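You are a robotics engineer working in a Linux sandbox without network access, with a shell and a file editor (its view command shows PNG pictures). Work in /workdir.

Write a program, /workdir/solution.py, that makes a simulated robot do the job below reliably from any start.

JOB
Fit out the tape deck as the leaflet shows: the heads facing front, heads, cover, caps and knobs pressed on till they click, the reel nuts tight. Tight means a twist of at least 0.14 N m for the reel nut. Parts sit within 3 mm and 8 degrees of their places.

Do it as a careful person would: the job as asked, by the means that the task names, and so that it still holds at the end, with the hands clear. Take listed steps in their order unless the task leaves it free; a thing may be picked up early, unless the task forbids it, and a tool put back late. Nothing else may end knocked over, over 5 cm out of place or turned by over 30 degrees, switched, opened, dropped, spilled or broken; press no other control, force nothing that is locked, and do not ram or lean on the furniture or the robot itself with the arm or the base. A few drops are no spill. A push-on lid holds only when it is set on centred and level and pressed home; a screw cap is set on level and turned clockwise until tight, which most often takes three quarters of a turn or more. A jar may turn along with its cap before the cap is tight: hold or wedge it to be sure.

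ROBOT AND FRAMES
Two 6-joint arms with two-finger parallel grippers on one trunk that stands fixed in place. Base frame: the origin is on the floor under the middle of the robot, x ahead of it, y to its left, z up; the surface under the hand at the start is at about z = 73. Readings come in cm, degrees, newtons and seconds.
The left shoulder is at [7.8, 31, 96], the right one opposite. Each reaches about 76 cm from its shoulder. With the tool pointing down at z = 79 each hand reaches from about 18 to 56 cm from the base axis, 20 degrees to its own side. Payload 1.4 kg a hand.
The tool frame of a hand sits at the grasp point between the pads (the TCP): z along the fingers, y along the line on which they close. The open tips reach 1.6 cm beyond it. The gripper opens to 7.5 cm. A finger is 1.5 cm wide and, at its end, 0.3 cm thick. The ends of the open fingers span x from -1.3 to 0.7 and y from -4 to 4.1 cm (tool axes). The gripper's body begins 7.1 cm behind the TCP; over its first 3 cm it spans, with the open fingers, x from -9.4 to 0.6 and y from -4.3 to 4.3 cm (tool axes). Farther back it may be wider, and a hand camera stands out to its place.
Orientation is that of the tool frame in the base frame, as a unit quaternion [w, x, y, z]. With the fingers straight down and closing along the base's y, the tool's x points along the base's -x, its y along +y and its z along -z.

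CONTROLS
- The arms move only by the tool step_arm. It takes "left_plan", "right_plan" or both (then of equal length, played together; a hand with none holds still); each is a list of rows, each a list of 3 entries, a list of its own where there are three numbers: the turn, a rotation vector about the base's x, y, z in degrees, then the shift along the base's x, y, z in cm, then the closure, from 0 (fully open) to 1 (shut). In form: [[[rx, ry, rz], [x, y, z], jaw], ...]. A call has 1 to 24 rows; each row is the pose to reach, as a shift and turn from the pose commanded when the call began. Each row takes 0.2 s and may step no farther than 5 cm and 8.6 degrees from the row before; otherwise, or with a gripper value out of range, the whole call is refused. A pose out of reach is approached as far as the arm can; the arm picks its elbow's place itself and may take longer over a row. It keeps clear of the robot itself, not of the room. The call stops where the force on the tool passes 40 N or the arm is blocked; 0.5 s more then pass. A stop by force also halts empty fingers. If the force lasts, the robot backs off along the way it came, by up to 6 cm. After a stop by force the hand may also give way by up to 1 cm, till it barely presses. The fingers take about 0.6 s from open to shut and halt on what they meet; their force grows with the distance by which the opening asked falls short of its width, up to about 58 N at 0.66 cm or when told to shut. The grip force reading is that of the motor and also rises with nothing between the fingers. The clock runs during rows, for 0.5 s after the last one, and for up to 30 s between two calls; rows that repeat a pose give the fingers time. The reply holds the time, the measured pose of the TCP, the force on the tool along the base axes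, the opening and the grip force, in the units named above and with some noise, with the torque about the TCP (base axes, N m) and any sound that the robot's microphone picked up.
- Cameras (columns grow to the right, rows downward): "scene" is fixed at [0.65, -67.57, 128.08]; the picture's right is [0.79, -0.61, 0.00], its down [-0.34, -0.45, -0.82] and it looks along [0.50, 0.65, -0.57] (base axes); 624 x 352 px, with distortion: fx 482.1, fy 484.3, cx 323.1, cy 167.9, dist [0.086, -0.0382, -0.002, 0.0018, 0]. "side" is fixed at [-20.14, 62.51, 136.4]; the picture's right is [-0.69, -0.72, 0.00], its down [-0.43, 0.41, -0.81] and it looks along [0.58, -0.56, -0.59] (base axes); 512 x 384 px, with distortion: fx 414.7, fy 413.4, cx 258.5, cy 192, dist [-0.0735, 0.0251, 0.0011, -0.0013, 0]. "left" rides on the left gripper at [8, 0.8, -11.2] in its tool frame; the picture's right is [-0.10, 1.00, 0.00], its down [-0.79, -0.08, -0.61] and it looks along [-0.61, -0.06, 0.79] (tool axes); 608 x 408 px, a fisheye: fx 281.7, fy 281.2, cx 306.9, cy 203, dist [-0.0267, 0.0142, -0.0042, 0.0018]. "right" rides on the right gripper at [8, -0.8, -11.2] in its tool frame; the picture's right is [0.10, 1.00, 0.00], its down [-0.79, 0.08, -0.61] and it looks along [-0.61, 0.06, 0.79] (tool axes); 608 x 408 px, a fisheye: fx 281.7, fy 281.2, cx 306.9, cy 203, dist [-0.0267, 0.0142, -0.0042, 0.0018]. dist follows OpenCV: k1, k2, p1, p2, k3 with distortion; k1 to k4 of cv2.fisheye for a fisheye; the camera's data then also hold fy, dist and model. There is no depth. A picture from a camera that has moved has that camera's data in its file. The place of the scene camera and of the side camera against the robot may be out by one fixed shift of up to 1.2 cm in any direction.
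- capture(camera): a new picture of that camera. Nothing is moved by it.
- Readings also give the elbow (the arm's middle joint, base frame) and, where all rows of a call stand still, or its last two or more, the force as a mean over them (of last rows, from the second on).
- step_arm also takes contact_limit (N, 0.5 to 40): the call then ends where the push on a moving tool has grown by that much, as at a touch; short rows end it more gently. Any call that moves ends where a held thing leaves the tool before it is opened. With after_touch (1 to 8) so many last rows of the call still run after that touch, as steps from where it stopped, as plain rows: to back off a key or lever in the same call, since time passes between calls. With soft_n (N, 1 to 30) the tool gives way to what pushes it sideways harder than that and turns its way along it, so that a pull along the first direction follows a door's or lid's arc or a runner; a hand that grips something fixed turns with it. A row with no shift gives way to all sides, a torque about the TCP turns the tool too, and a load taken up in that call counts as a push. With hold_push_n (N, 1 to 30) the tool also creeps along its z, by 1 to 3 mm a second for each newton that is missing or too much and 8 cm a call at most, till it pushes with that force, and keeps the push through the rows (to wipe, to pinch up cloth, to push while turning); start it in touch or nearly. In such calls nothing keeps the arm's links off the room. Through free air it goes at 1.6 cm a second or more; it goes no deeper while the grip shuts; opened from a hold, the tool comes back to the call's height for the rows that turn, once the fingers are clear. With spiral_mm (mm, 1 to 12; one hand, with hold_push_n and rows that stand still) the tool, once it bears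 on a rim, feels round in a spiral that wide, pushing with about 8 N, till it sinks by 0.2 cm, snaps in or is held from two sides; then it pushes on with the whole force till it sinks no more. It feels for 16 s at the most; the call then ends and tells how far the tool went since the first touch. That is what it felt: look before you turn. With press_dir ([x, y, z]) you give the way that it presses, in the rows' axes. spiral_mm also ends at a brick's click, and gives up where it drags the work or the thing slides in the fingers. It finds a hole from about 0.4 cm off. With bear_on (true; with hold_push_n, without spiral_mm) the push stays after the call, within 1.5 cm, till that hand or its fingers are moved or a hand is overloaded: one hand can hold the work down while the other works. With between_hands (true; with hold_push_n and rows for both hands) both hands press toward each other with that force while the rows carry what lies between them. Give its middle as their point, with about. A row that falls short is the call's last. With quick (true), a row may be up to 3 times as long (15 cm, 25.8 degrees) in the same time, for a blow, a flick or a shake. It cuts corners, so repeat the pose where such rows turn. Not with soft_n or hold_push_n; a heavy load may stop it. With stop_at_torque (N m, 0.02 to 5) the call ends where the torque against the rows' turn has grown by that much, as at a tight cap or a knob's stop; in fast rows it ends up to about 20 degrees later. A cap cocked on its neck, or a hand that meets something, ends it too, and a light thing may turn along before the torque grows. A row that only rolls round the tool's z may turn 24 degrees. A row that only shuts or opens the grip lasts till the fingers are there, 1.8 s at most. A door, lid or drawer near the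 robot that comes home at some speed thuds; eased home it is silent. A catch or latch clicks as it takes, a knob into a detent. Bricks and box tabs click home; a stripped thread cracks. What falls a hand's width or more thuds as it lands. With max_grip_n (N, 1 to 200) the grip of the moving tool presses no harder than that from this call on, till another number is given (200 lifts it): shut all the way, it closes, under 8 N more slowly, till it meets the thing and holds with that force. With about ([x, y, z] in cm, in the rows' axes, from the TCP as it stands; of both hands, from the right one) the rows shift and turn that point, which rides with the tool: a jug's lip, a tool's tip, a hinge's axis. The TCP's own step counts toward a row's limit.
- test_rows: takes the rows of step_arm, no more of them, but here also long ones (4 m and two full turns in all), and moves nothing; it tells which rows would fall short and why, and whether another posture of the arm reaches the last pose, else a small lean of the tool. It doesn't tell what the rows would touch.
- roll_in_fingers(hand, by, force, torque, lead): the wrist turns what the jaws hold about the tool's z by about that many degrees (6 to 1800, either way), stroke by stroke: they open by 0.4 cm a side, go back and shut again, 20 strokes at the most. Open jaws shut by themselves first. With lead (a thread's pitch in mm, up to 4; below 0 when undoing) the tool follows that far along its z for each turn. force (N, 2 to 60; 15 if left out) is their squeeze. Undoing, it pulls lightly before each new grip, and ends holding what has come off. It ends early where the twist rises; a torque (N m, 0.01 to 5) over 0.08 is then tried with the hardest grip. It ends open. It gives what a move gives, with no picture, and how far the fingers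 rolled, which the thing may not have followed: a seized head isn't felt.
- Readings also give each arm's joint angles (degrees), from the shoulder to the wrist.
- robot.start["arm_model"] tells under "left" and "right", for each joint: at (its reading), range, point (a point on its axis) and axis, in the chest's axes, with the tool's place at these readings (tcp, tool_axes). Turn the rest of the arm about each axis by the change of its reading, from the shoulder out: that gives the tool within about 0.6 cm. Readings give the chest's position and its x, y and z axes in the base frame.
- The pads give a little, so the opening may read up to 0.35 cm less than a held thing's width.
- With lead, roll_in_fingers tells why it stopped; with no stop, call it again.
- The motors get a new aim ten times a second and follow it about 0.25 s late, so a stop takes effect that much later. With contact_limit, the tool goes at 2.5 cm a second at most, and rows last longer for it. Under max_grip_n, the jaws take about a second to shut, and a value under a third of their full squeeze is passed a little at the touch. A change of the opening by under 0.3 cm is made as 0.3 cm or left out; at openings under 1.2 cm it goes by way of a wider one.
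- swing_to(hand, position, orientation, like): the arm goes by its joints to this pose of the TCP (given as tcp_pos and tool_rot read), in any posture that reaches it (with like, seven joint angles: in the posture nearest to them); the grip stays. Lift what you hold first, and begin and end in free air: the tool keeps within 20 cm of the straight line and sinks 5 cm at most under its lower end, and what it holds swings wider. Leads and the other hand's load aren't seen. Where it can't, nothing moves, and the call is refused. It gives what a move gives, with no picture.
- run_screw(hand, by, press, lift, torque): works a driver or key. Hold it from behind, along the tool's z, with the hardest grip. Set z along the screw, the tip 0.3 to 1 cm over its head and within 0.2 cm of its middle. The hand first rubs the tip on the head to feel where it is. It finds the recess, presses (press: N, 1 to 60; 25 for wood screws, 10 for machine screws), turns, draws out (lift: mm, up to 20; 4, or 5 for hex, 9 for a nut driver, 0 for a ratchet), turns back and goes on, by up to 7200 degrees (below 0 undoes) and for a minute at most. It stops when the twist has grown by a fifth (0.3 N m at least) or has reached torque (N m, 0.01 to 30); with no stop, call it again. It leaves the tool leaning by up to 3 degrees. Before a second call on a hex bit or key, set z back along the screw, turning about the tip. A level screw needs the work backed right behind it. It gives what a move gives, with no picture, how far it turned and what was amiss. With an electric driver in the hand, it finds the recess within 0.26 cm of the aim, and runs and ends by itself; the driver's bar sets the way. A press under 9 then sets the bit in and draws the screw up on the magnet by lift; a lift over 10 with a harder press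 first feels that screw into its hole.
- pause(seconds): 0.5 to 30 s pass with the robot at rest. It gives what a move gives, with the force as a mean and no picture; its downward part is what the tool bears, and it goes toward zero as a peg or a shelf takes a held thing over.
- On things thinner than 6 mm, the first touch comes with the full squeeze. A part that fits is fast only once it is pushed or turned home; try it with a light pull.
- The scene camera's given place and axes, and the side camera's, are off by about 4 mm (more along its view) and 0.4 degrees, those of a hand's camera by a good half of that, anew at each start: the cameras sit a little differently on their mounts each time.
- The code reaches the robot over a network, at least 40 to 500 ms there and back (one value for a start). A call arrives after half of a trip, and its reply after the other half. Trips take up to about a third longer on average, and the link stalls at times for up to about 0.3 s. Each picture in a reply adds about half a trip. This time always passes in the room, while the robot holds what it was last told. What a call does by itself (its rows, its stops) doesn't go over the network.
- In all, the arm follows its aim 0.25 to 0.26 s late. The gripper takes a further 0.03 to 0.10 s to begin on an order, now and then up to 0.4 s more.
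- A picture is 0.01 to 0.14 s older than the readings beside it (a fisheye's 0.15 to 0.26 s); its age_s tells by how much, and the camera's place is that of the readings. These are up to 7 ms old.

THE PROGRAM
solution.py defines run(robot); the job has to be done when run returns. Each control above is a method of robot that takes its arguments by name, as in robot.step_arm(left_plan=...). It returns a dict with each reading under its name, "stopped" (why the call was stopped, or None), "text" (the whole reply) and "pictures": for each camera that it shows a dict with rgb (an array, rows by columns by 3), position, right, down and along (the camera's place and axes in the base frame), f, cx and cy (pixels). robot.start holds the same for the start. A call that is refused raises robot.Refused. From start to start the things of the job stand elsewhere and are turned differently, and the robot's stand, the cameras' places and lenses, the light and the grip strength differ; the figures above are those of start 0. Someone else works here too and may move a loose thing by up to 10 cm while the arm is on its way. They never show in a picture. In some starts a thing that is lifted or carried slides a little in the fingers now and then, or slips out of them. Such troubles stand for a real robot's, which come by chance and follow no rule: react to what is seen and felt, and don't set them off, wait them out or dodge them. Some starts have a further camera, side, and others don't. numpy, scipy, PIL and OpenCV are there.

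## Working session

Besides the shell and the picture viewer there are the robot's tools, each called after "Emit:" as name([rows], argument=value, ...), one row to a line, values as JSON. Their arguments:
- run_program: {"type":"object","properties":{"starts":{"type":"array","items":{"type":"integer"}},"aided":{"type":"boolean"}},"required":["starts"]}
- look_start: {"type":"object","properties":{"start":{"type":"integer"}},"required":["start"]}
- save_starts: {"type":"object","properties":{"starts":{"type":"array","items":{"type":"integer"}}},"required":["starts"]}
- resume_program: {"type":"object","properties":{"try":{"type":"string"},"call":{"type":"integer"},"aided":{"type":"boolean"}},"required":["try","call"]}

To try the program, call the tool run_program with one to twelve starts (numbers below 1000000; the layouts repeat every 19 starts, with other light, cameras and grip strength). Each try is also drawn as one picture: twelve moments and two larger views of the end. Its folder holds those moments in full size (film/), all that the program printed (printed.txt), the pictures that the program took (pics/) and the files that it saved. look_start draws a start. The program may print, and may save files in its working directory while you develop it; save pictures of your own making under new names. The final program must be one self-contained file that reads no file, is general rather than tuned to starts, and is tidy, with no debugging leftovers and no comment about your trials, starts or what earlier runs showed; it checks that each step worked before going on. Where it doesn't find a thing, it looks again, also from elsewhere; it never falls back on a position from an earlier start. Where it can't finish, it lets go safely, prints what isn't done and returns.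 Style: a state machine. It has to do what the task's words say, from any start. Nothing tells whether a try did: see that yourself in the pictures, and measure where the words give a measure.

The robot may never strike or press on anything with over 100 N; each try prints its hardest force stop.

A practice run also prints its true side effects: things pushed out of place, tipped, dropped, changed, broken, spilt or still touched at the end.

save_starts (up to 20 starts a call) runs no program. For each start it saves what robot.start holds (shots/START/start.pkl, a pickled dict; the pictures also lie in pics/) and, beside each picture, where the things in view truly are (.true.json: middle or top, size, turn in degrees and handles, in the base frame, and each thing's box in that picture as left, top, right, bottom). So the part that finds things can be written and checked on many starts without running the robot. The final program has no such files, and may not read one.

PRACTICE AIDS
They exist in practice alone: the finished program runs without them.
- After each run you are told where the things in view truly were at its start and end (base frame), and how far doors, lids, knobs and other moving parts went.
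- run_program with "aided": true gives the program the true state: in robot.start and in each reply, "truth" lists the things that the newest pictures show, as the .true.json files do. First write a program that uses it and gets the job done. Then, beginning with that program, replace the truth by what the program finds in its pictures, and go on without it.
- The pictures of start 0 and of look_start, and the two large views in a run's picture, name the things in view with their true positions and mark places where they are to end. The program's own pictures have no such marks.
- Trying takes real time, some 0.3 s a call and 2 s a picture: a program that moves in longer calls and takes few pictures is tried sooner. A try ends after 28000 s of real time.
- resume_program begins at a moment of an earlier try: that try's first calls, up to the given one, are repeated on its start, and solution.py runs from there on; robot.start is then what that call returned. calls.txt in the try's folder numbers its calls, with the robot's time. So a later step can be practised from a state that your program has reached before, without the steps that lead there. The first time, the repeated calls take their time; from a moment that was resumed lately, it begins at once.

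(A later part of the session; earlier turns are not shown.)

```bash
cd /workdir; wc -l src/*.py; cat src/j_job.py
```

```text
    98 src/a_geometry.py
   104 src/b_shapes.py
    72 src/c_kinematics.py
   214 src/d_pictures.py
   203 src/e_scene.py
   254 src/f_calibration.py
   190 src/g_arm.py
   248 src/h_finding.py
   389 src/i_planning.py
   657 src/j_job.py
  2429 total


# ---------------------------------------------------------------------------------------------- the job

CLUTTER = Thing('clutter', Shape(blocks=[(*TABLE_X, *TABLE_Y, 0, 4.5)], step=50), np.eye(4))
SURVEY_PLACES = [(8, -17), (26, -11), (42, -11), (41, 5), (25, 6)]  # for the right half of the table
BEARING_POSES = [((37, 14, 103), -15, 5), ((50, 10, 100), -20, 15), ((31, 20, 100), -25, 5), ((44, 4, 102), -30, 10)]  # for the left arm
THREAD_START, PITCH = 0.78, 0.125  # of a reel nut, above its seat
TIGHTENING_TORQUE = 0.25  # N m
NUT_OPENING, STROKE_STEP = 4.4, 7.9  # cm; degrees from row to row
STEEP, FLAT = 22, 69  # degrees from the vertical; a steeper view doesn't tell a height, a flatter one not a distance
MOST_ASKEW = 14  # degrees by which a part may turn in the fingers before it is taken anew
MOST_STATES, MOST_SETBACKS = 600, 9


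class Trouble(Exception):
    """A step went wrong."""


class Slipped(Trouble):
    """The part has left the fingers."""


class Hopeless(Trouble):
    """There is no use in trying again."""


class State(enum.Enum):
    """Each state is a method of Job, which returns the next."""
    ORIENT = 'orient'
    FIND = 'find'
    CHOOSE = 'choose'
    PLAN = 'plan'
    PICK = 'pick'
    PUT_DOWN = 'put_down'
    ENTER = 'enter'
    PRESS = 'press'
    RELEASE = 'release'
    CHECK = 'check'
    PUSH_HOME = 'push_home'
    TIGHTEN = 'tighten'
    RECOVER = 'recover'
    FINISH = 'finish'


def slant_of(arm, tool, place):
    """How far from the vertical the hand's own camera would look at a place."""
    return angle_between(apply(tool, arm.calibration.mount[:3, 3]) - place, EZ)


class Job:
    def __init__(self, robot):
        self.robot, self.bench = robot, Bench()
        self.bench.arms = [Arm(robot, side, self.bench) for side in ('left', 'right')]
        self.steps, self.seated = leaflet(), []
        self.hints, self.searches, self.full_reel = [], 0, None
        self.seat = self.part = self.leg = self.watcher = self.trouble = None
        self.grip = None  # the pose of the held part in the tool's frame
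        self.shunned, self.setbacks, self.tries, self.tight = [], 0, 0, False
        self.state = State.ORIENT

    def run(self):
        for _ in range(MOST_STATES):
            note('==', self.state.name, self.seat and self.seat.name, 't', max(a.reply['time'] for a in self.bench.arms))  # dev
            if self.state is State.FINISH:
                break
            try:
                self.state = getattr(self, self.state.value)()
            except (Trouble, self.robot.Refused) as trouble:
                note('!! TROUBLE', repr(trouble))  # dev
                self.trouble, self.state = trouble, State.RECOVER
                self.setbacks += 1
                if self.setbacks > MOST_SETBACKS or isinstance(trouble, Hopeless):
                    break
        self.finish()

    # ------------------------------------------------------------------------------------------ moving and looking

    @property
    def arm(self):
        return self.leg.arm

    def loose(self, kind):
        return [p for p in self.bench.parts if p.kind is kind and p not in self.seated]

    def others(self):
        return [t for t in self.bench.things if t is not self.part]

    def held(self):
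        return [] if self.grip is None else [Thing(self.part.name, self.part.shape, self.arm.tool @ self.grip)]

    def travel(self, arm, tool):
        """Takes an arm to a pose through free air, with the other one parked unless it holds the part."""
        for other in self.bench.arms:
            if other is not arm and not (self.grip is not None and other is self.arm):
                self.park(other)
        self.swing(arm, tool)

    def swing(self, arm, tool):
        loaded = self.grip is not None and arm is self.arm
        if not loaded and arm.opening > (1 - arm.closure) * FULL_OPENING + 1:
            arm.play([np.zeros(6)])
        for _ in range(3):
            way = way_to(arm, tool, Thing('load', self.part.shape, self.grip) if loaded else None)
            if way is None:
                raise Trouble(f'the {arm.side} arm has no clear way')
            arm.parked = False
            arrived = arm.swing(way)
            note('   swing', arm.side, len(way), arrived, arm.reply['stopped'], apply(arm.tool, TIP) - apply(tool, TIP))  # dev
            if loaded:
                self.feel_grip()
            if arrived or arm.miss(tool, TIP) < 1.5:
                return
            if not arm.stretched:
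                break
        raise Trouble(f'the {arm.side} arm was stopped on its way')

    def park(self, arm):
        if not arm.parked:
            self.swing(arm, arm.calibration.base() @ pose((27, 38 * arm.hand_side, 97), hand_axes(0, 0)))
            arm.parked = True
        if arm is self.watcher:
            self.watcher = None

    def shift(self, arm, way, **options):
        tool = arm.tool
        return arm.move(*[pose(step) @ tool for step in way], **options)

    def view_of(self, place, distance, unlike=(), slant=20):
        """A list with a view of a place by the nearer of the arms that can get one; empty if neither can."""
        for arm in sorted(self.bench.arms, key=lambda a: length(a.foot - place) + 8 * a.parked):
            tool = viewpoint(arm, place, distance, [view.eye for view in unlike], slant=slant)
            if tool is not None:
                arm.set_opening(FULL_OPENING)
                self.travel(arm, tool)
                return [arm.look()]
        return []

    def two_views(self, place, distance):
        views = self.view_of(place, distance)
        return views + self.view_of(place, distance, views)

    def feel_grip(self):
        if self.arm.opening < 0.9 * self.leg.grasp.width - 0.45:
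            raise Slipped(f'the {self.part.name} slipped out of the fingers')

    def lose(self, part, place):
        """Forgets where a part is, and notes where to look for it first."""
        stand = stand_under(part)
        self.bench.parts = [t for t in self.bench.parts if t is not part and not (stand and t.shape is stand.shape and overlap(t, stand) > 0.3)]
        self.hints.append(np.r_[np.clip(place[:2], (-44, -15), (44, 14)), floor_heights(place, self.bench.deck) + 1])

    # ------------------------------------------------------------------------------------------ finding

    def orient(self):
        """Each arm finds the deck, and so itself."""
        for arm in self.bench.arms:
            arm.calibration.restart(np.eye(4))
            arm.move(pose((27, 38 * arm.hand_side, 97), hand_axes(0, 0)))
            arm.parked = True
        for arm in self.bench.arms:
            for place, direction, tilt in BEARING_POSES:
                arm.calibration.restart(np.eye(4))
                arm.move(pose(np.multiply(place, (1, arm.hand_side, 1)), hand_axes(direction * arm.hand_side, tilt)))
                if arm.find_bearings():
                    break
            else:
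                print('The tape deck was not found.')
                return State.FINISH
            arm.look()
            if arm is self.bench.arms[0]:
                arm.move(arm.calibration.base() @ pose((27, 38 * arm.hand_side, 97), hand_axes(0, 0)))
            else:
                arm.parked = False
        return State.FIND

    def missing(self):
        return [kind for kind in KINDS if kind is not HOLDERS and lacking(kind, self.bench.parts) > 0]

    def find(self):
        """Looks for the parts that aren't known: where they were lost, then all over the table, then again from elsewhere."""
        self.bench.unseen, views, self.searches = [CLUTTER], [], self.searches + 1
        while self.hints:
            views += self.two_views(self.hints.pop(), 25)
        self.identify(views)
        for again in range(2):
            for side in (1, -1):
                if self.missing():
                    places = [np.array([side * x, y, 1.0]) for x, y in SURVEY_PLACES] + [np.array([side * 8, 0, 6.0])] * bool(self.leg)
                    views += [v for place in places for v in self.view_of(place, 24, views if again else ())]
                    self.identify(views if self.leg or side < 0 else [])
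        self.bench.unseen = []
        return State.CHOOSE

    def identify(self, views):
        """Finds the missing parts in some views, with a closer look at those that don't show plainly."""
        if not views:
            return
        survey = Survey([view for view in views if view.trusted], self.bench.things)
        doubtful = [part for kinds in LOOK_ALIKES for part in survey.find(kinds)]
        note('   found', [(p.name, p.centre, p.sight, round(angle_between(p.pose[:3, 2], EZ))) for p in survey.things if p not in self.bench.things and p.sight])  # dev
        note('   doubtful', [(p.name, p.centre, p.sight, round(angle_between(p.pose[:3, 2], EZ))) for p in doubtful])  # dev
        self.bench.parts, self.bench.unseen, unsure = survey.things[1:], [], []
        for part in surest(doubtful):
            outdone = sum(p.kind is part.kind and p.sight > part.sight + 0.12 for p in unsure) >= lacking(part.kind, self.bench.parts)
            if part.kind is not HOLDERS and not outdone and not clashes(part, self.bench.things) and sum(p.kind is part.kind for p in unsure) < 3:
                close = self.two_views(part.centre, 17)
                views += close
                alike = next(kinds for kinds in LOOK_ALIKES if part.kind in kinds)
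                part = surest(fit_at(kind, part.centre, close, self.bench.things) for kind in alike)[0]
                note('   closer', part.name, part.sight, part.centre, angle_between(part.pose[:3, 2], EZ))  # dev
                unsure += [] if self.admit(part, part.kind.plain) else [part]
        for part in surest(unsure):
            self.admit(part, (0.72 if self.searches < 2 else 0.6) * part.kind.plain)
        for head in [p for p in self.bench.parts if p.kind in HEADS and not self.leg and not stand_under(p)]:
            around = apply(pose((*head.centre[:2], 0.5)), circle(3.0, 0, 1.5)[:, :3])
            holder = surest(fit_at(HOLDERS, place, views, self.bench.things) for place in around if not head.centre[2] > PLATE_Z)
            note('   holder', [(h.centre, h.sight) for h in holder[:1]])  # dev
            self.bench.parts += [h for h in holder[:1] if h.sight > 0.65 and not clashes(h, [t for t in self.bench.parts if t is not head])]
        if len(self.loose(REELS)) == 2 and self.full_reel not in self.bench.parts:
            note('   tape', [(r.centre, tape_on(r, views)) for r in self.loose(REELS)])  # dev
            self.full_reel = max(self.loose(REELS), key=lambda reel: tape_on(reel, views))

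    def admit(self, part, least_sight):
        """Takes a part as known if it shows well enough and there is room for it."""
        admitted = part.sight > least_sight and lacking(part.kind, self.bench.parts) > 0 and not clashes(part, self.bench.things)
        self.bench.parts += filter(None, (part, stand_under(part))) if admitted else []
        return admitted

    def choose(self):
        """Takes the next seat in the leaflet's order, and the part for it."""
        open_seats = next(filter(None, ([seat for seat in step if not seat.done] for step in self.steps)), None)
        if not open_seats:
            return State.FINISH
        # A head that has fallen over needs the hand to lie low beside its slot, so it goes in before its neighbours.
        seat = min(open_seats, key=lambda s: not (s.kind in HEADS and any(p.pose[2, 2] < 0.9 for p in self.loose(s.kind))))
        if seat is not self.seat:
            self.seat, self.shunned, self.setbacks, self.tries, self.tight = seat, [], 0, 0, False
        seats, parts = [s for s in open_seats if s.kind is seat.kind], self.loose(seat.kind)
        if len(parts) < len(seats):
            raise Trouble(f'the {seat.kind.name} was not found')
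        order = min(itertools.permutations(parts), key=lambda o: sum(length(p.centre - s.pose(self.bench)[:3, 3]) ** 2 for p, s in zip(o, seats)))
        self.part = self.full_reel if len(seats) == 2 and self.full_reel in parts else order[seats.index(seat)]
        return State.PLAN

    def plan(self):
        legs = plan(self.bench, self.part, site_of(self.part), self.seat.site(self.bench), self.shunned)
        if not legs:
            self.lose(self.part, self.part.centre)
            raise Trouble(f'no way was found to take the {self.part.name}')
        self.leg = legs[0]
        return State.PICK

    # ------------------------------------------------------------------------------------------ taking and putting down

    def confirm(self, views):
        """Updates the part's pose from views, and tells whether it and the parts around are still there."""
        at, seen = track(self.part, views, self.others())
        note('   track', at[:3, 3] - self.part.pose[:3, 3], np.degrees(difference(at, self.part.pose)[3:]), seen)  # dev
        gone = [p for p in self.bench.parts if p.kind not in (None, HOLDERS) and p not in self.seated and p is not self.part
                and self.searches < 8 and views and views[0].placed and is_gone(p, views[0], self.bench.things)]
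        if seen < 0.5 * self.part.kind.plain:
            gone.append(self.part)
        else:
            self.part.pose = at
        for part in gone:
            note('   GONE', part.name, part.centre)  # dev
            self.lose(part, part.centre)
        return not gone

    def pick(self):
        arm, part, stop, grasp = self.arm, self.part, self.leg.start, self.leg.grasp
        planned, above = part.pose, pose(stop.empty_way[-1]) @ stop.tool
        low = slant_of(arm, above, part.centre) > FLAT or part.kind is REELS
        if low and not self.confirm(self.view_of(part.centre, 20 + part.shape.radius)):
            return State.FIND
        arm.set_opening(stop.opening)
        self.travel(arm, part.pose @ inverse(planned) @ above)
        view = arm.look()
        if not low and not self.confirm([view]):
            return State.FIND
        motion = part.pose @ inverse(planned)
        if length(difference(part.pose, planned) * (1, 1, 1, 3, 3, 3)) > 0.5:
            return State.PLAN
        tool, at = motion @ stop.tool, motion @ stop.pose
        way = [pose(step) @ tool for step in [*stop.empty_way[-2::-1], 0.45 * stop.empty_way[0]]]
        arm.move(*way, pace=0.5)
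        arm.settle(way[-1], 0.2, 1)
        arm.move(tool, pace=0.25)
        note('   down', apply(arm.tool, TIP) - apply(tool, TIP), arm.felt('ft_force'), arm.reply['stopped'])  # dev
        if arm.miss(tool, TIP) < 0.6:
            arm.settle(tool, 0.15, 2)
        if arm.miss(tool, TIP) < 0.4:
            grip = inverse(arm.tool) @ at
< truncated lines 307-421 >
...er else view.tool, self.others() + hand
            at = believed = tool @ self.grip
            if resting:
                at = pose(EZ * (apply(self.seat.pose(self.bench), self.nose)[2] + self.seat.entry - apply(at, self.nose)[2])) @ at
            shifts = grid(*[spread(-0.6, 0.6, 0.06)] * 2, (0,)).reshape(-1, 3)
            best = shifts[np.argmax(support(shape, at, [view], things, shifts, 1.0) - 0.1 * length(shifts))]
            freedom = freedom_of(np.diag([0.2, 0.2, 0.02 if resting else 0.15]), np.diag([1.5, 1.5, 0.0 if self.part.kind.round else 0.5]))
            at = refine(shape, pose(best) @ at, [view], freedom, things, expected=at)
            note('   held', resting, apply(at, self.nose) - apply(believed, self.nose), np.degrees(difference(at, believed)[3:]), support(shape, at, [view], things))  # dev
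            if support(shape, at, [view], things)[0] > 0.15:
                self.grip = inverse(tool) @ (at if not (resting and self.watcher) else pose(EZ * (believed[2, 3] - at[2, 3])) @ at)
        return None

    def enter(self):
        """Gets the part onto its post or into its slot, looking where it has come to rest after each miss."""
        arm, seat = self.arm, self.seat
        self.travel(arm, self.goal(seat.entry + 1.2))
        arm.sounds = ''
        for attempt in range(10):
            if not self.watcher and (attempt == 3 or attempt == 0 and slant_of(arm, arm.tool, seat.pose(self.bench)[:3, 3]) > FLAT):
                self.post_watcher()
            self.sight_held()
            if self.askew() and self.part.kind is not REELS:
                raise Trouble(f'the {self.part.name} has turned in the fingers')
            around = 0.11 * (attempt > 3) * turn(EZ, 140 * attempt) @ EX
            entered = self.sweep(around, attempt) if self.part.shape is HEAD else self.peck(around)
            self.feel_grip()
            if entered:
                return State.PRESS
            self.sight_held(resting=True)
            arm.move(self.goal(seat.entry + 1.0), steady=True)
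        self.shunned.append(self.leg.end.tool)
        raise Trouble(f'the {self.part.name} would not go into its place')

    def peck(self, offset):
        """Lowers the part onto its post, and tells whether it went on."""
        arm, entry = self.arm, self.seat.entry
        holes = apply(self.grip, [self.nose + x * EX for x in ((-6, 6) if self.part.kind is COVERS else (0,))])
        arm.move(self.goal(entry + 0.7, offset), pace=0.4)
        for height in (0.4, 0.3, 0.25, 0.25):
            if not arm.move(self.goal(entry + height, offset)):
                return False
            note('   hover', self.over_seat(), np.degrees(difference(arm.tool, self.goal(0))[3:]))  # dev
            if length((apply(arm.tool, holes) - apply(self.goal(0, offset), holes))[:, :2]).max() < 0.07:
                break
        arm.move(self.goal(entry - 0.8, offset), pace=0.15)
        note('   peck', self.over_seat(), entry, arm.felt('ft_force'), arm.sounds)  # dev
        return self.over_seat()[2] < entry - 0.4 and length(self.over_seat()[:2]) < 0.5

    def sweep(self, offset, attempt):
        """Draws a head's blade, one corner down, over its slot till that corner is caught, then rights it and presses.

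        It tells whether the blade went in.
        """
        arm, entry = self.arm, self.seat.entry
        pointing = self.leg.end.tool[:3, 2] @ self.bench.deck.pose[:3, :3]
        x, y = np.where(abs(pointing[:2]) > 0.1, -np.sign(pointing[:2]), (-1) ** attempt)
        way, lean = np.array([x, y, 0]), np.array([-7 * y, 3.5 * x, 0])
        start = self.goal(entry + 0.4, offset - 0.28 * way, lean)
        arm.move(start, pace=0.5)
        arm.settle(start, 0.1, 2, apply(self.grip, self.nose))
        note('   start', self.over_seat())  # dev
        arm.move(self.goal(entry - 0.25, offset - 0.28 * way, lean), self.goal(entry - 0.35, offset + 0.55 * way, lean), pace=0.07)
        note('   swept', self.over_seat(), arm.felt('ft_force'))  # dev
        righted = self.goal(entry - 0.3, offset)
        arm.move(self.goal(entry - 0.6, offset + 0.3 * way), self.pressing(righted, 9), pace=0.2, steady=True)
        note('   righted', self.over_seat(), np.degrees(difference(arm.tool, self.goal(0))[3:]), arm.felt('ft_force'), arm.sounds)  # dev
        if 'snap' not in arm.sounds and self.over_seat()[2] > entry - 0.45:
            arm.move(self.pressing(righted, 16), pace=0.15, steady=True)
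            note('   pressed', self.over_seat(), np.degrees(difference(arm.tool, self.goal(0))[3:]), arm.felt('ft_force'), arm.sounds)  # dev
        if 'snap' in arm.sounds or self.over_seat()[2] > entry - 0.35:
            return 'snap' in arm.sounds
        view = arm.look(self.held(), loaded=True)
        self.fit_grip(view, 0.04, 0.08)
        note('   seen at', self.over_seat(view), view.placed)  # dev
        return view.placed and self.over_seat(view)[2] < entry - 0.17 and length(self.over_seat(view)[:2]) < 0.25 and not self.askew()

    def pressing(self, tool, force):
        return self.arm.pressing(tool, apply(tool @ self.grip, self.nose), -force * EZ)

    def press(self):
        """Lowers the part to its seat and, if it is one that clicks, presses till it does."""
        arm, seat = self.arm, self.seat
        lowest = THREAD_START - 0.25 if seat.kind is NUTS else self.leg.end.pose[2, 3] - seat.pose(self.bench)[2, 3] if seat.kind is REELS else -0.05
        if 'snap' not in arm.sounds and self.part.shape is not HEAD:
            arm.move(self.goal(lowest), pace=0.25, steady=True)
            note('   lowered', self.over_seat(), arm.felt('ft_force'), arm.sounds)  # dev
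        for force in (14, 22, 30) if seat.clicks else ():
            if 'snap' not in arm.sounds:
                arm.move(self.pressing(self.goal(0), force), pace=0.15, steady=True)
                note('   press', force, self.over_seat(), np.degrees(difference(arm.tool, self.goal(0))[3:]), arm.felt('ft_force'), arm.sounds, arm.reply['stopped'])  # dev
        if self.part.shape is HEAD and 'snap' not in arm.sounds:
            arm.move(self.goal(seat.entry + 1.2), pace=0.4, steady=True)
            self.count_try(4, 'would not click')
            return State.ENTER
        if seat.clicks and not arm.reply['stopped']:
            arm.move(self.goal(0), pace=0.4, steady=True)
        return State.RELEASE

    def release(self):
        self.let_go(self.leg.end)
        return State.CHECK

    def count_try(self, most, complaint):
        self.tries += 1
        if self.tries > most:
            raise Hopeless(f'the {self.seat.name} {complaint}')

    def height_over_seat(self, most):
        """How high above its seat the part is, or None if it isn't there. If not there or higher than a most, it is looked at twice."""
        part, place, things, views = self.part, self.seat.pose(self.bench)[:3, 3], self.others(), []
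        for again in (False, True):
            from_here = not again and STEEP < slant_of(self.arm, self.arm.tool, place + part.shape.high[2] * EZ) < FLAT
            views += [self.arm.look()] if from_here else self.view_of(place, 18 + part.shape.radius, views, 40)
            seat, shifts = self.seat.pose(self.bench), np.outer(spread(-0.1, self.seat.entry + 0.2, 0.05), EZ)
            at = pose(shifts[np.argmax(support(part.shape, seat, views, things, shifts, 0.7))]) @ seat
            part.pose = refine(part.shape, at, views, freedom_of(np.diag([0.02, 0.02, 0.3]), np.diag([1.5, 1.5, 0.0])), things)
            height, seen = part.pose[2, 3] - seat[2, 3], sight(part.kind, part.pose, views, things) > 0.45 * part.kind.plain
            note('   height', part.pose[:3, 3] - seat[:3, 3], np.degrees(difference(part.pose, seat)[3:]), sight(part.kind, part.pose, views, things))  # dev
            if seen and height < most:
                break
        return height if seen else None

    def check(self):
        """Sees whether the part has stayed in its place and is all the way down."""
        seat = self.seat
        running = seat.kind is NUTS and not self.tight
        height = self.height_over_seat(THREAD_START + 0.2 if running else 0.19)
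        if height is None or height > seat.entry - 0.15:
            self.lose(self.part, seat.pose(self.bench)[:3, 3])
            raise Trouble(f'the {self.part.name} has not stayed in its place')
        if running or height > 0.19 or seat.clicks and 'snap' not in self.arm.sounds:
            return State.TIGHTEN if seat.kind is NUTS else State.PUSH_HOME
        return self.accept()

    def accept(self):
        self.part.pose, self.seat.done = self.seat.pose(self.bench), True
        self.seated.append(self.part)
        return State.CHOOSE

    def touch_pose(self, point):
        """A tool pose in which the shut fingers' lowest edge is on a point of the part's top."""
        choices = list(itertools.product(range(0, 360, 15), range(20, 51, 5)))
        tools = np.array([pose(point + 0.7 * EZ, hand_axes(*choice)) @ pose(-LOWEST_CORNERS[0]) for choice in choices])
        tool = next(easiest(self.arm, tools, [tilt / 40 for _, tilt in choices], 0, 0.6, obstacles(self.arm, self.part)), None)
        if tool is None:
            raise Trouble(f'the top of the {self.part.name} is out of reach')
        return pose(-0.7 * EZ) @ tool

    def push_home(self):
        """Pushes with the shut fingers on a part that is in its place but not all the way down."""
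        arm, part = self.arm, self.part
        self.count_try(4, 'would not go all the way down')
        beside_post = 0 if self.seat.clicks else min(0.75 * part.shape.high[0], 1.2)
        point = part.pose[:3, 3] + part.shape.high[2] * EZ + beside_post * unit((arm.foot - part.centre) * (1, 1, 0))
        tool, travel = self.touch_pose(point), part.pose[2, 3] - self.seat.pose(self.bench)[2, 3]
        arm.open_to(0, max_grip_n=10)
        self.travel(arm, pose(2 * EZ) @ tool)
        arm.look()
        arm.move(pose(0.4 * EZ) @ tool, pace=0.4)
        arm.move(pose(-travel * EZ) @ tool, arm.pressing(pose(-travel * EZ) @ tool, point, -(18 + 3 * self.tries if self.seat.clicks else 6) * EZ), pace=0.15)
        note('   pushed', apply(arm.tool, LOWEST_CORNERS[0]) - point, arm.felt('ft_force'), arm.sounds)  # dev
        arm.move(pose(RISE * EZ) @ tool, pace=0.4, steady=True)
        arm.open_to(FULL_OPENING)
        return State.CHECK

    # ------------------------------------------------------------------------------------------ the nuts

    def stroke(self):
        """Tool poses along the longest clockwise turn that the hand can make about the nut where it is seated."""
        arm, axis = self.arm, self.seat.pose(self.bench)[:3, 3]
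        things, arcs = obstacles(arm, self.part), []
        directions = heading(axis - arm.foot) - STROKE_STEP * np.arange(-20, 21)
        for tilt in range(0, 51, 10):
            tools = np.array([pose(axis + 1.1 * EZ, hand_axes(d, tilt)) @ pose(-np.array(BITES[tilt > 20][0])) for d in directions])
            costs = np.maximum(strain(arm, tools), strain(arm, pose(2 * EZ) @ tools))
            fine = [cost < 2.0 and clearance(arm_balls(arm, q, NUT_OPENING), things) > 0.2 for cost, q in zip(costs, arm.calibration.joints(tools)[0])]
            arcs += [[tools[k] for k in run] for ok, run in itertools.groupby(range(len(tools)), fine.__getitem__) if ok]
        arc = max(arcs, key=lambda tools: min(len(tools), MOST_ROWS), default=[])
        if len(arc) < 4:
            raise Hopeless(f'the {self.seat.name} cannot be turned')
        return np.array(arc[max(0, (len(arc) - MOST_ROWS) // 2):][:MOST_ROWS])

    def tighten(self):
        """Turns the nut with the fingers, stroke by stroke, for some turns or till it has twice stopped the hand."""
        self.count_try(9, 'would not get tight')
        arm, arc, begin, stops, turned = self.arm, self.stroke(), 0, 0, 0.0
        height = self.part.pose[2, 3] - self.seat.pose(self.bench)[2, 3]

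        def at(step):
            return pose(max(0.0, height - PITCH * turned / 360) * EZ) @ arc[step]

        arm.set_opening(NUT_OPENING)
        self.travel(arm, pose(2 * EZ) @ at(0))
        arm.move(at(0), pace=0.3)
        arm.settle(at(0), 0.15, 2)
        while True:
            steps = range(begin + 1, min(len(arc), begin + 9) if stops else len(arc))
            arm.set_opening(0)
            arm.move(*map(at, steps), pace=0.55 if stops else 1.06, steady=True, wait=True, max_grip_n=20 if stops else 12, stop_at_torque=TIGHTENING_TORQUE)
            reached = int(np.argmax(arc[:, :3, 1] @ arm.tool[:3, 1]))
            note('   turned', (reached - begin) * STROKE_STEP, len(steps) * STROKE_STEP, arm.opening, arm.felt('wrist_torque'), arm.felt('ft_force'), apply(arm.tool, TIP) - apply(at(reached), TIP), arm.reply['stopped'], arm.sounds)  # dev
            gripped = 2.4 < arm.opening < 3.2
            stops = stops + 1 if gripped and 'torque' in (arm.reply['stopped'] or '') else 0
            turned += STROKE_STEP * max(reached - begin, 3)
            if stops == 2 or turned > 3.3 * 360 or not gripped:
                break
            begin = max(0, reached - 6) if stops else 0
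            arm.set_opening(NUT_OPENING)
            arm.move(*map(at, range(reached, begin - 1, -1)[reached > 0:]), pace=1.06, steady=not arm.reply['stopped'], wait=True)
        self.tight = stops == 2
        arm.open_to(NUT_OPENING)
        self.shift(arm, [RISE * EZ], pace=0.5)
        return State.CHECK

    # ------------------------------------------------------------------------------------------ setbacks and the end

    def recover(self):
        """Gets the hand clear, puts back what it holds, and starts the seat over."""
        if self.grip is not None:
            self.shift(self.arm, [2 * EZ], pace=0.4)
            if isinstance(self.trouble, Slipped):
                self.lose(self.part, (self.arm.tool @ self.grip)[:3, 3])
                self.grip = None
            else:
                return State.ENTER if self.part.kind is REELS else self.put_down(self.leg.start)
        for arm in self.bench.arms:
            if not arm.parked:
                self.shift(arm, [2 * EZ], pace=0.5)
        return State.FIND

    def finish(self):
        """Lets go, takes the hands clear and tells what isn't done."""
        actions = [lambda: self.grip is not None and self.put_down(self.leg.start)]
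        actions += [functools.partial(self.park, arm) for arm in self.bench.arms if self.bench.deck]
        for action in actions:
            try:
                action()
            except (Trouble, self.robot.Refused) as trouble:
                self.trouble = trouble
        undone = [seat.name for step in self.steps for seat in step if not seat.done]
        if undone:
            print(f'Not done: {", ".join(undone)}.', f'The last trouble: {self.trouble}.' if self.trouble else '')
        else:
            print('The tape deck is fitted out.')


def run(robot):
    Job(robot).run()
```

```bash
cd /workdir; sed -n 258,385p src/j_job.py
```

```text
        at, seen = track(self.part, views, self.others())
        note('   track', at[:3, 3] - self.part.pose[:3, 3], np.degrees(difference(at, self.part.pose)[3:]), seen)  # dev
        gone = [p for p in self.bench.parts if p.kind not in (None, HOLDERS) and p not in self.seated and p is not self.part
                and self.searches < 8 and views and views[0].placed and is_gone(p, views[0], self.bench.things)]
        if seen < 0.5 * self.part.kind.plain:
            gone.append(self.part)
        else:
            self.part.pose = at
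        for part in gone:
            note('   GONE', part.name, part.centre)  # dev
            self.lose(part, part.centre)
        return not gone

    def pick(self):
        arm, part, stop, grasp = self.arm, self.part, self.leg.start, self.leg.grasp
        planned, above = part.pose, pose(stop.empty_way[-1]) @ stop.tool
        low = slant_of(arm, above, part.centre) > FLAT or part.kind is REELS
        if low and not self.confirm(self.view_of(part.centre, 20 + part.shape.radius)):
            return State.FIND
        arm.set_opening(stop.opening)
        self.travel(arm, part.pose @ inverse(planned) @ above)
        view = arm.look()
        if not low and not self.confirm([view]):
            return State.FIND
        motion = part.pose @ inverse(planned)
        if length(difference(part.pose, planned) * (1, 1, 1, 3, 3, 3)) > 0.5:
            return State.PLAN
        tool, at = motion @ stop.tool, motion @ stop.pose
        way = [pose(step) @ tool for step in [*stop.empty_way[-2::-1], 0.45 * stop.empty_way[0]]]
        arm.move(*way, pace=0.5)
        arm.settle(way[-1], 0.2, 1)
        arm.move(tool, pace=0.25)
        note('   down', apply(arm.tool, TIP) - apply(tool, TIP), arm.felt('ft_force'), arm.reply['stopped'])  # dev
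        if arm.miss(tool, TIP) < 0.6:
            arm.settle(tool, 0.15, 2)
        if arm.miss(tool, TIP) < 0.4:
            grip = inverse(arm.tool) @ at
            arm.open_to(0, max_grip_n=10 if part.kind is REELS else self.squeeze())
            note('   shut', arm.opening, grasp.width, apply(arm.tool, TIP) - apply(tool, TIP))  # dev
            if -0.25 - 0.08 * grasp.width < arm.opening - grasp.width < (0.6 if part.kind is REELS else 0.2):
                return self.lift(grip)
        self.shunned.append(stop.tool)
        arm.open_to(stop.opening)
        self.shift(arm, stop.empty_way, pace=0.5)
        self.lose(part, part.centre)
        raise Trouble(f'the fingers did not get hold of the {part.name}')

    def squeeze(self):
        return 200 if self.part.shape in (HEAD, REEL) else 40 if self.seat.clicks else 25

    def lift(self, grip):
        """Takes the part up, with its pose in the fingers as they have centred and squared it."""
        arm, part, nominal = self.arm, self.part, inverse(self.leg.grasp.tool)
        grip = moved(grip, spin=rotation_vector(align(grip[:3, :3] @ self.leg.grasp.tool[:3, 1], EY)), about=apply(grip, part.shape.centre))
        self.grip = pose(EY * (apply(nominal, part.shape.centre) - apply(grip, part.shape.centre))) @ grip
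        self.bench.parts.remove(part)
        if part.kind is not REELS:
            self.fit_grip(arm.picture(), 0.15, 0.03)
        self.shift(arm, self.leg.start.loaded_way, pace=0.4, max_grip_n=self.squeeze())
        self.feel_grip()
        return State.ENTER if self.leg.end.site.seat else State.PUT_DOWN

    def fit_grip(self, view, level, upright, slide=0.0):
        """Fits the part's pose in the fingers to the hand's own view, given how far it may be off level, upright and sliding down."""
        shape, own, down = self.part.shape, view.in_hand(), unit(-view.tool[2, :3] * (1, 0, 1))
        ahead, things = cross(EY, down), [Thing(t.name, t.shape, inverse(view.tool) @ t.pose) for t in self.others()]

        def best_shift(grip, level, rise, step):
            shifts = grid(spread(-level, level, step), spread(-rise, slide, step)).reshape(-1, 2) @ (ahead, down)
            scores = support(shape, grip, [own], things, shifts, 0.7) - 0.05 * length(shifts)
            return scores.max(), grip, shifts[np.argmax(scores)]

        score, grip, shift = best_shift(self.grip, level, 0, 0.05)
        if score < 0.27 and shape is not REEL:
            pitched = [moved(grip, spin=pitch * DEGREE * EY, about=apply(grip, shape.centre)) for pitch in range(-70, 71, 7)]
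            score, grip, shift = max((1.5 * score + 0.05, grip, shift), *[best_shift(at, 0.4, 0.4, 0.1) for at in pitched], key=first)
            note('   pitched', score, np.degrees(difference(grip, self.grip)[4]), shift)  # dev
        leaning = self.leg.start.pose[2, :3].max() < 0.995
        freedom = freedom_of([level * ahead, upright * down, 0.02 * EY], [(3 if leaning else 1) * EY])
        grip = refine(shape, pose(shift) @ grip, [own], freedom, things, expected=pose(shift - (shift @ ahead).clip(-level, level) * ahead) @ grip)
        note('   grip', (grip[:3, 3] - self.grip[:3, 3]) @ np.array([ahead, EY, down]).T, np.degrees(difference(grip, self.grip)[4]), support(shape, grip, [own], things))  # dev
        self.grip = grip

    def askew(self):
        """Whether the part has turned too far in the fingers."""
        return angle_between(self.grip[:3, 2], self.leg.grasp.tool[2, :3]) > MOST_ASKEW

    def holding_at(self, at):
        """The tool's pose that has the held part at a pose or, where the hand has to keep the planned axes, at least its nose."""
        tool = at @ inverse(self.grip)
        if self.part.kind is REELS or self.askew() or not np.isfinite(strain(self.arm, tool)[0]):
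            axes = (at @ self.leg.grasp.tool)[:3, :3]
            return pose(apply(at, self.nose) - axes @ apply(self.grip, self.nose), axes)
        return tool

    def let_go(self, stop):
        arm = self.arm
        self.part.pose, self.grip = arm.tool @ self.grip, None
        self.bench.parts.append(self.part)
        arm.open_to(stop.opening)
        self.shift(arm, stop.empty_way, pace=0.4)

    def put_down(self, stop=None):
        """Sets the part down to take it anew."""
        arm, stop = self.arm, stop or self.leg.end
        self.travel(arm, self.holding_at(pose(stop.loaded_way[-1]) @ stop.pose))
        self.fit_grip(arm.look(self.held()), 0.04, 0.08, 1.0)
        arm.move(self.holding_at(pose(0.3 * stop.loaded_way[0]) @ stop.pose), pace=0.5)
        arm.move(self.holding_at(pose(-0.12 * EZ) @ stop.pose), pace=0.2)
        self.feel_grip()
        self.let_go(stop)
        self.part.pose = stop.pose
        flat = slant_of(arm, arm.tool, self.part.centre) > FLAT
        return State.PLAN if self.confirm(self.view_of(self.part.centre, 18 + self.part.shape.radius) if flat else [arm.look()]) else State.FIND

    # ------------------------------------------------------------------------------------------ fitting

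    @property
    def nose(self):
        """The point of the part that goes first onto its post or into its slot."""
        return self.part.shape.low[2] * EZ

    def goal(self, height, offset=(0, 0, 0), lean=(0, 0, 0)):
        """The tool's pose with the part's nose so high over its seat, shifted and leaning (degrees) in the deck's axes."""
        seat = self.seat.pose(self.bench)
        at = pose(apply(seat, self.nose) - self.leg.end.pose[:3, :3] @ self.nose, self.leg.end.pose[:3, :3] if self.part.kind.round else seat[:3, :3])
        return self.holding_at(moved(at, seat[:3, :3] @ offset + height * EZ, seat[:3, :3] @ np.radians(lean), apply(seat, self.nose)))
```

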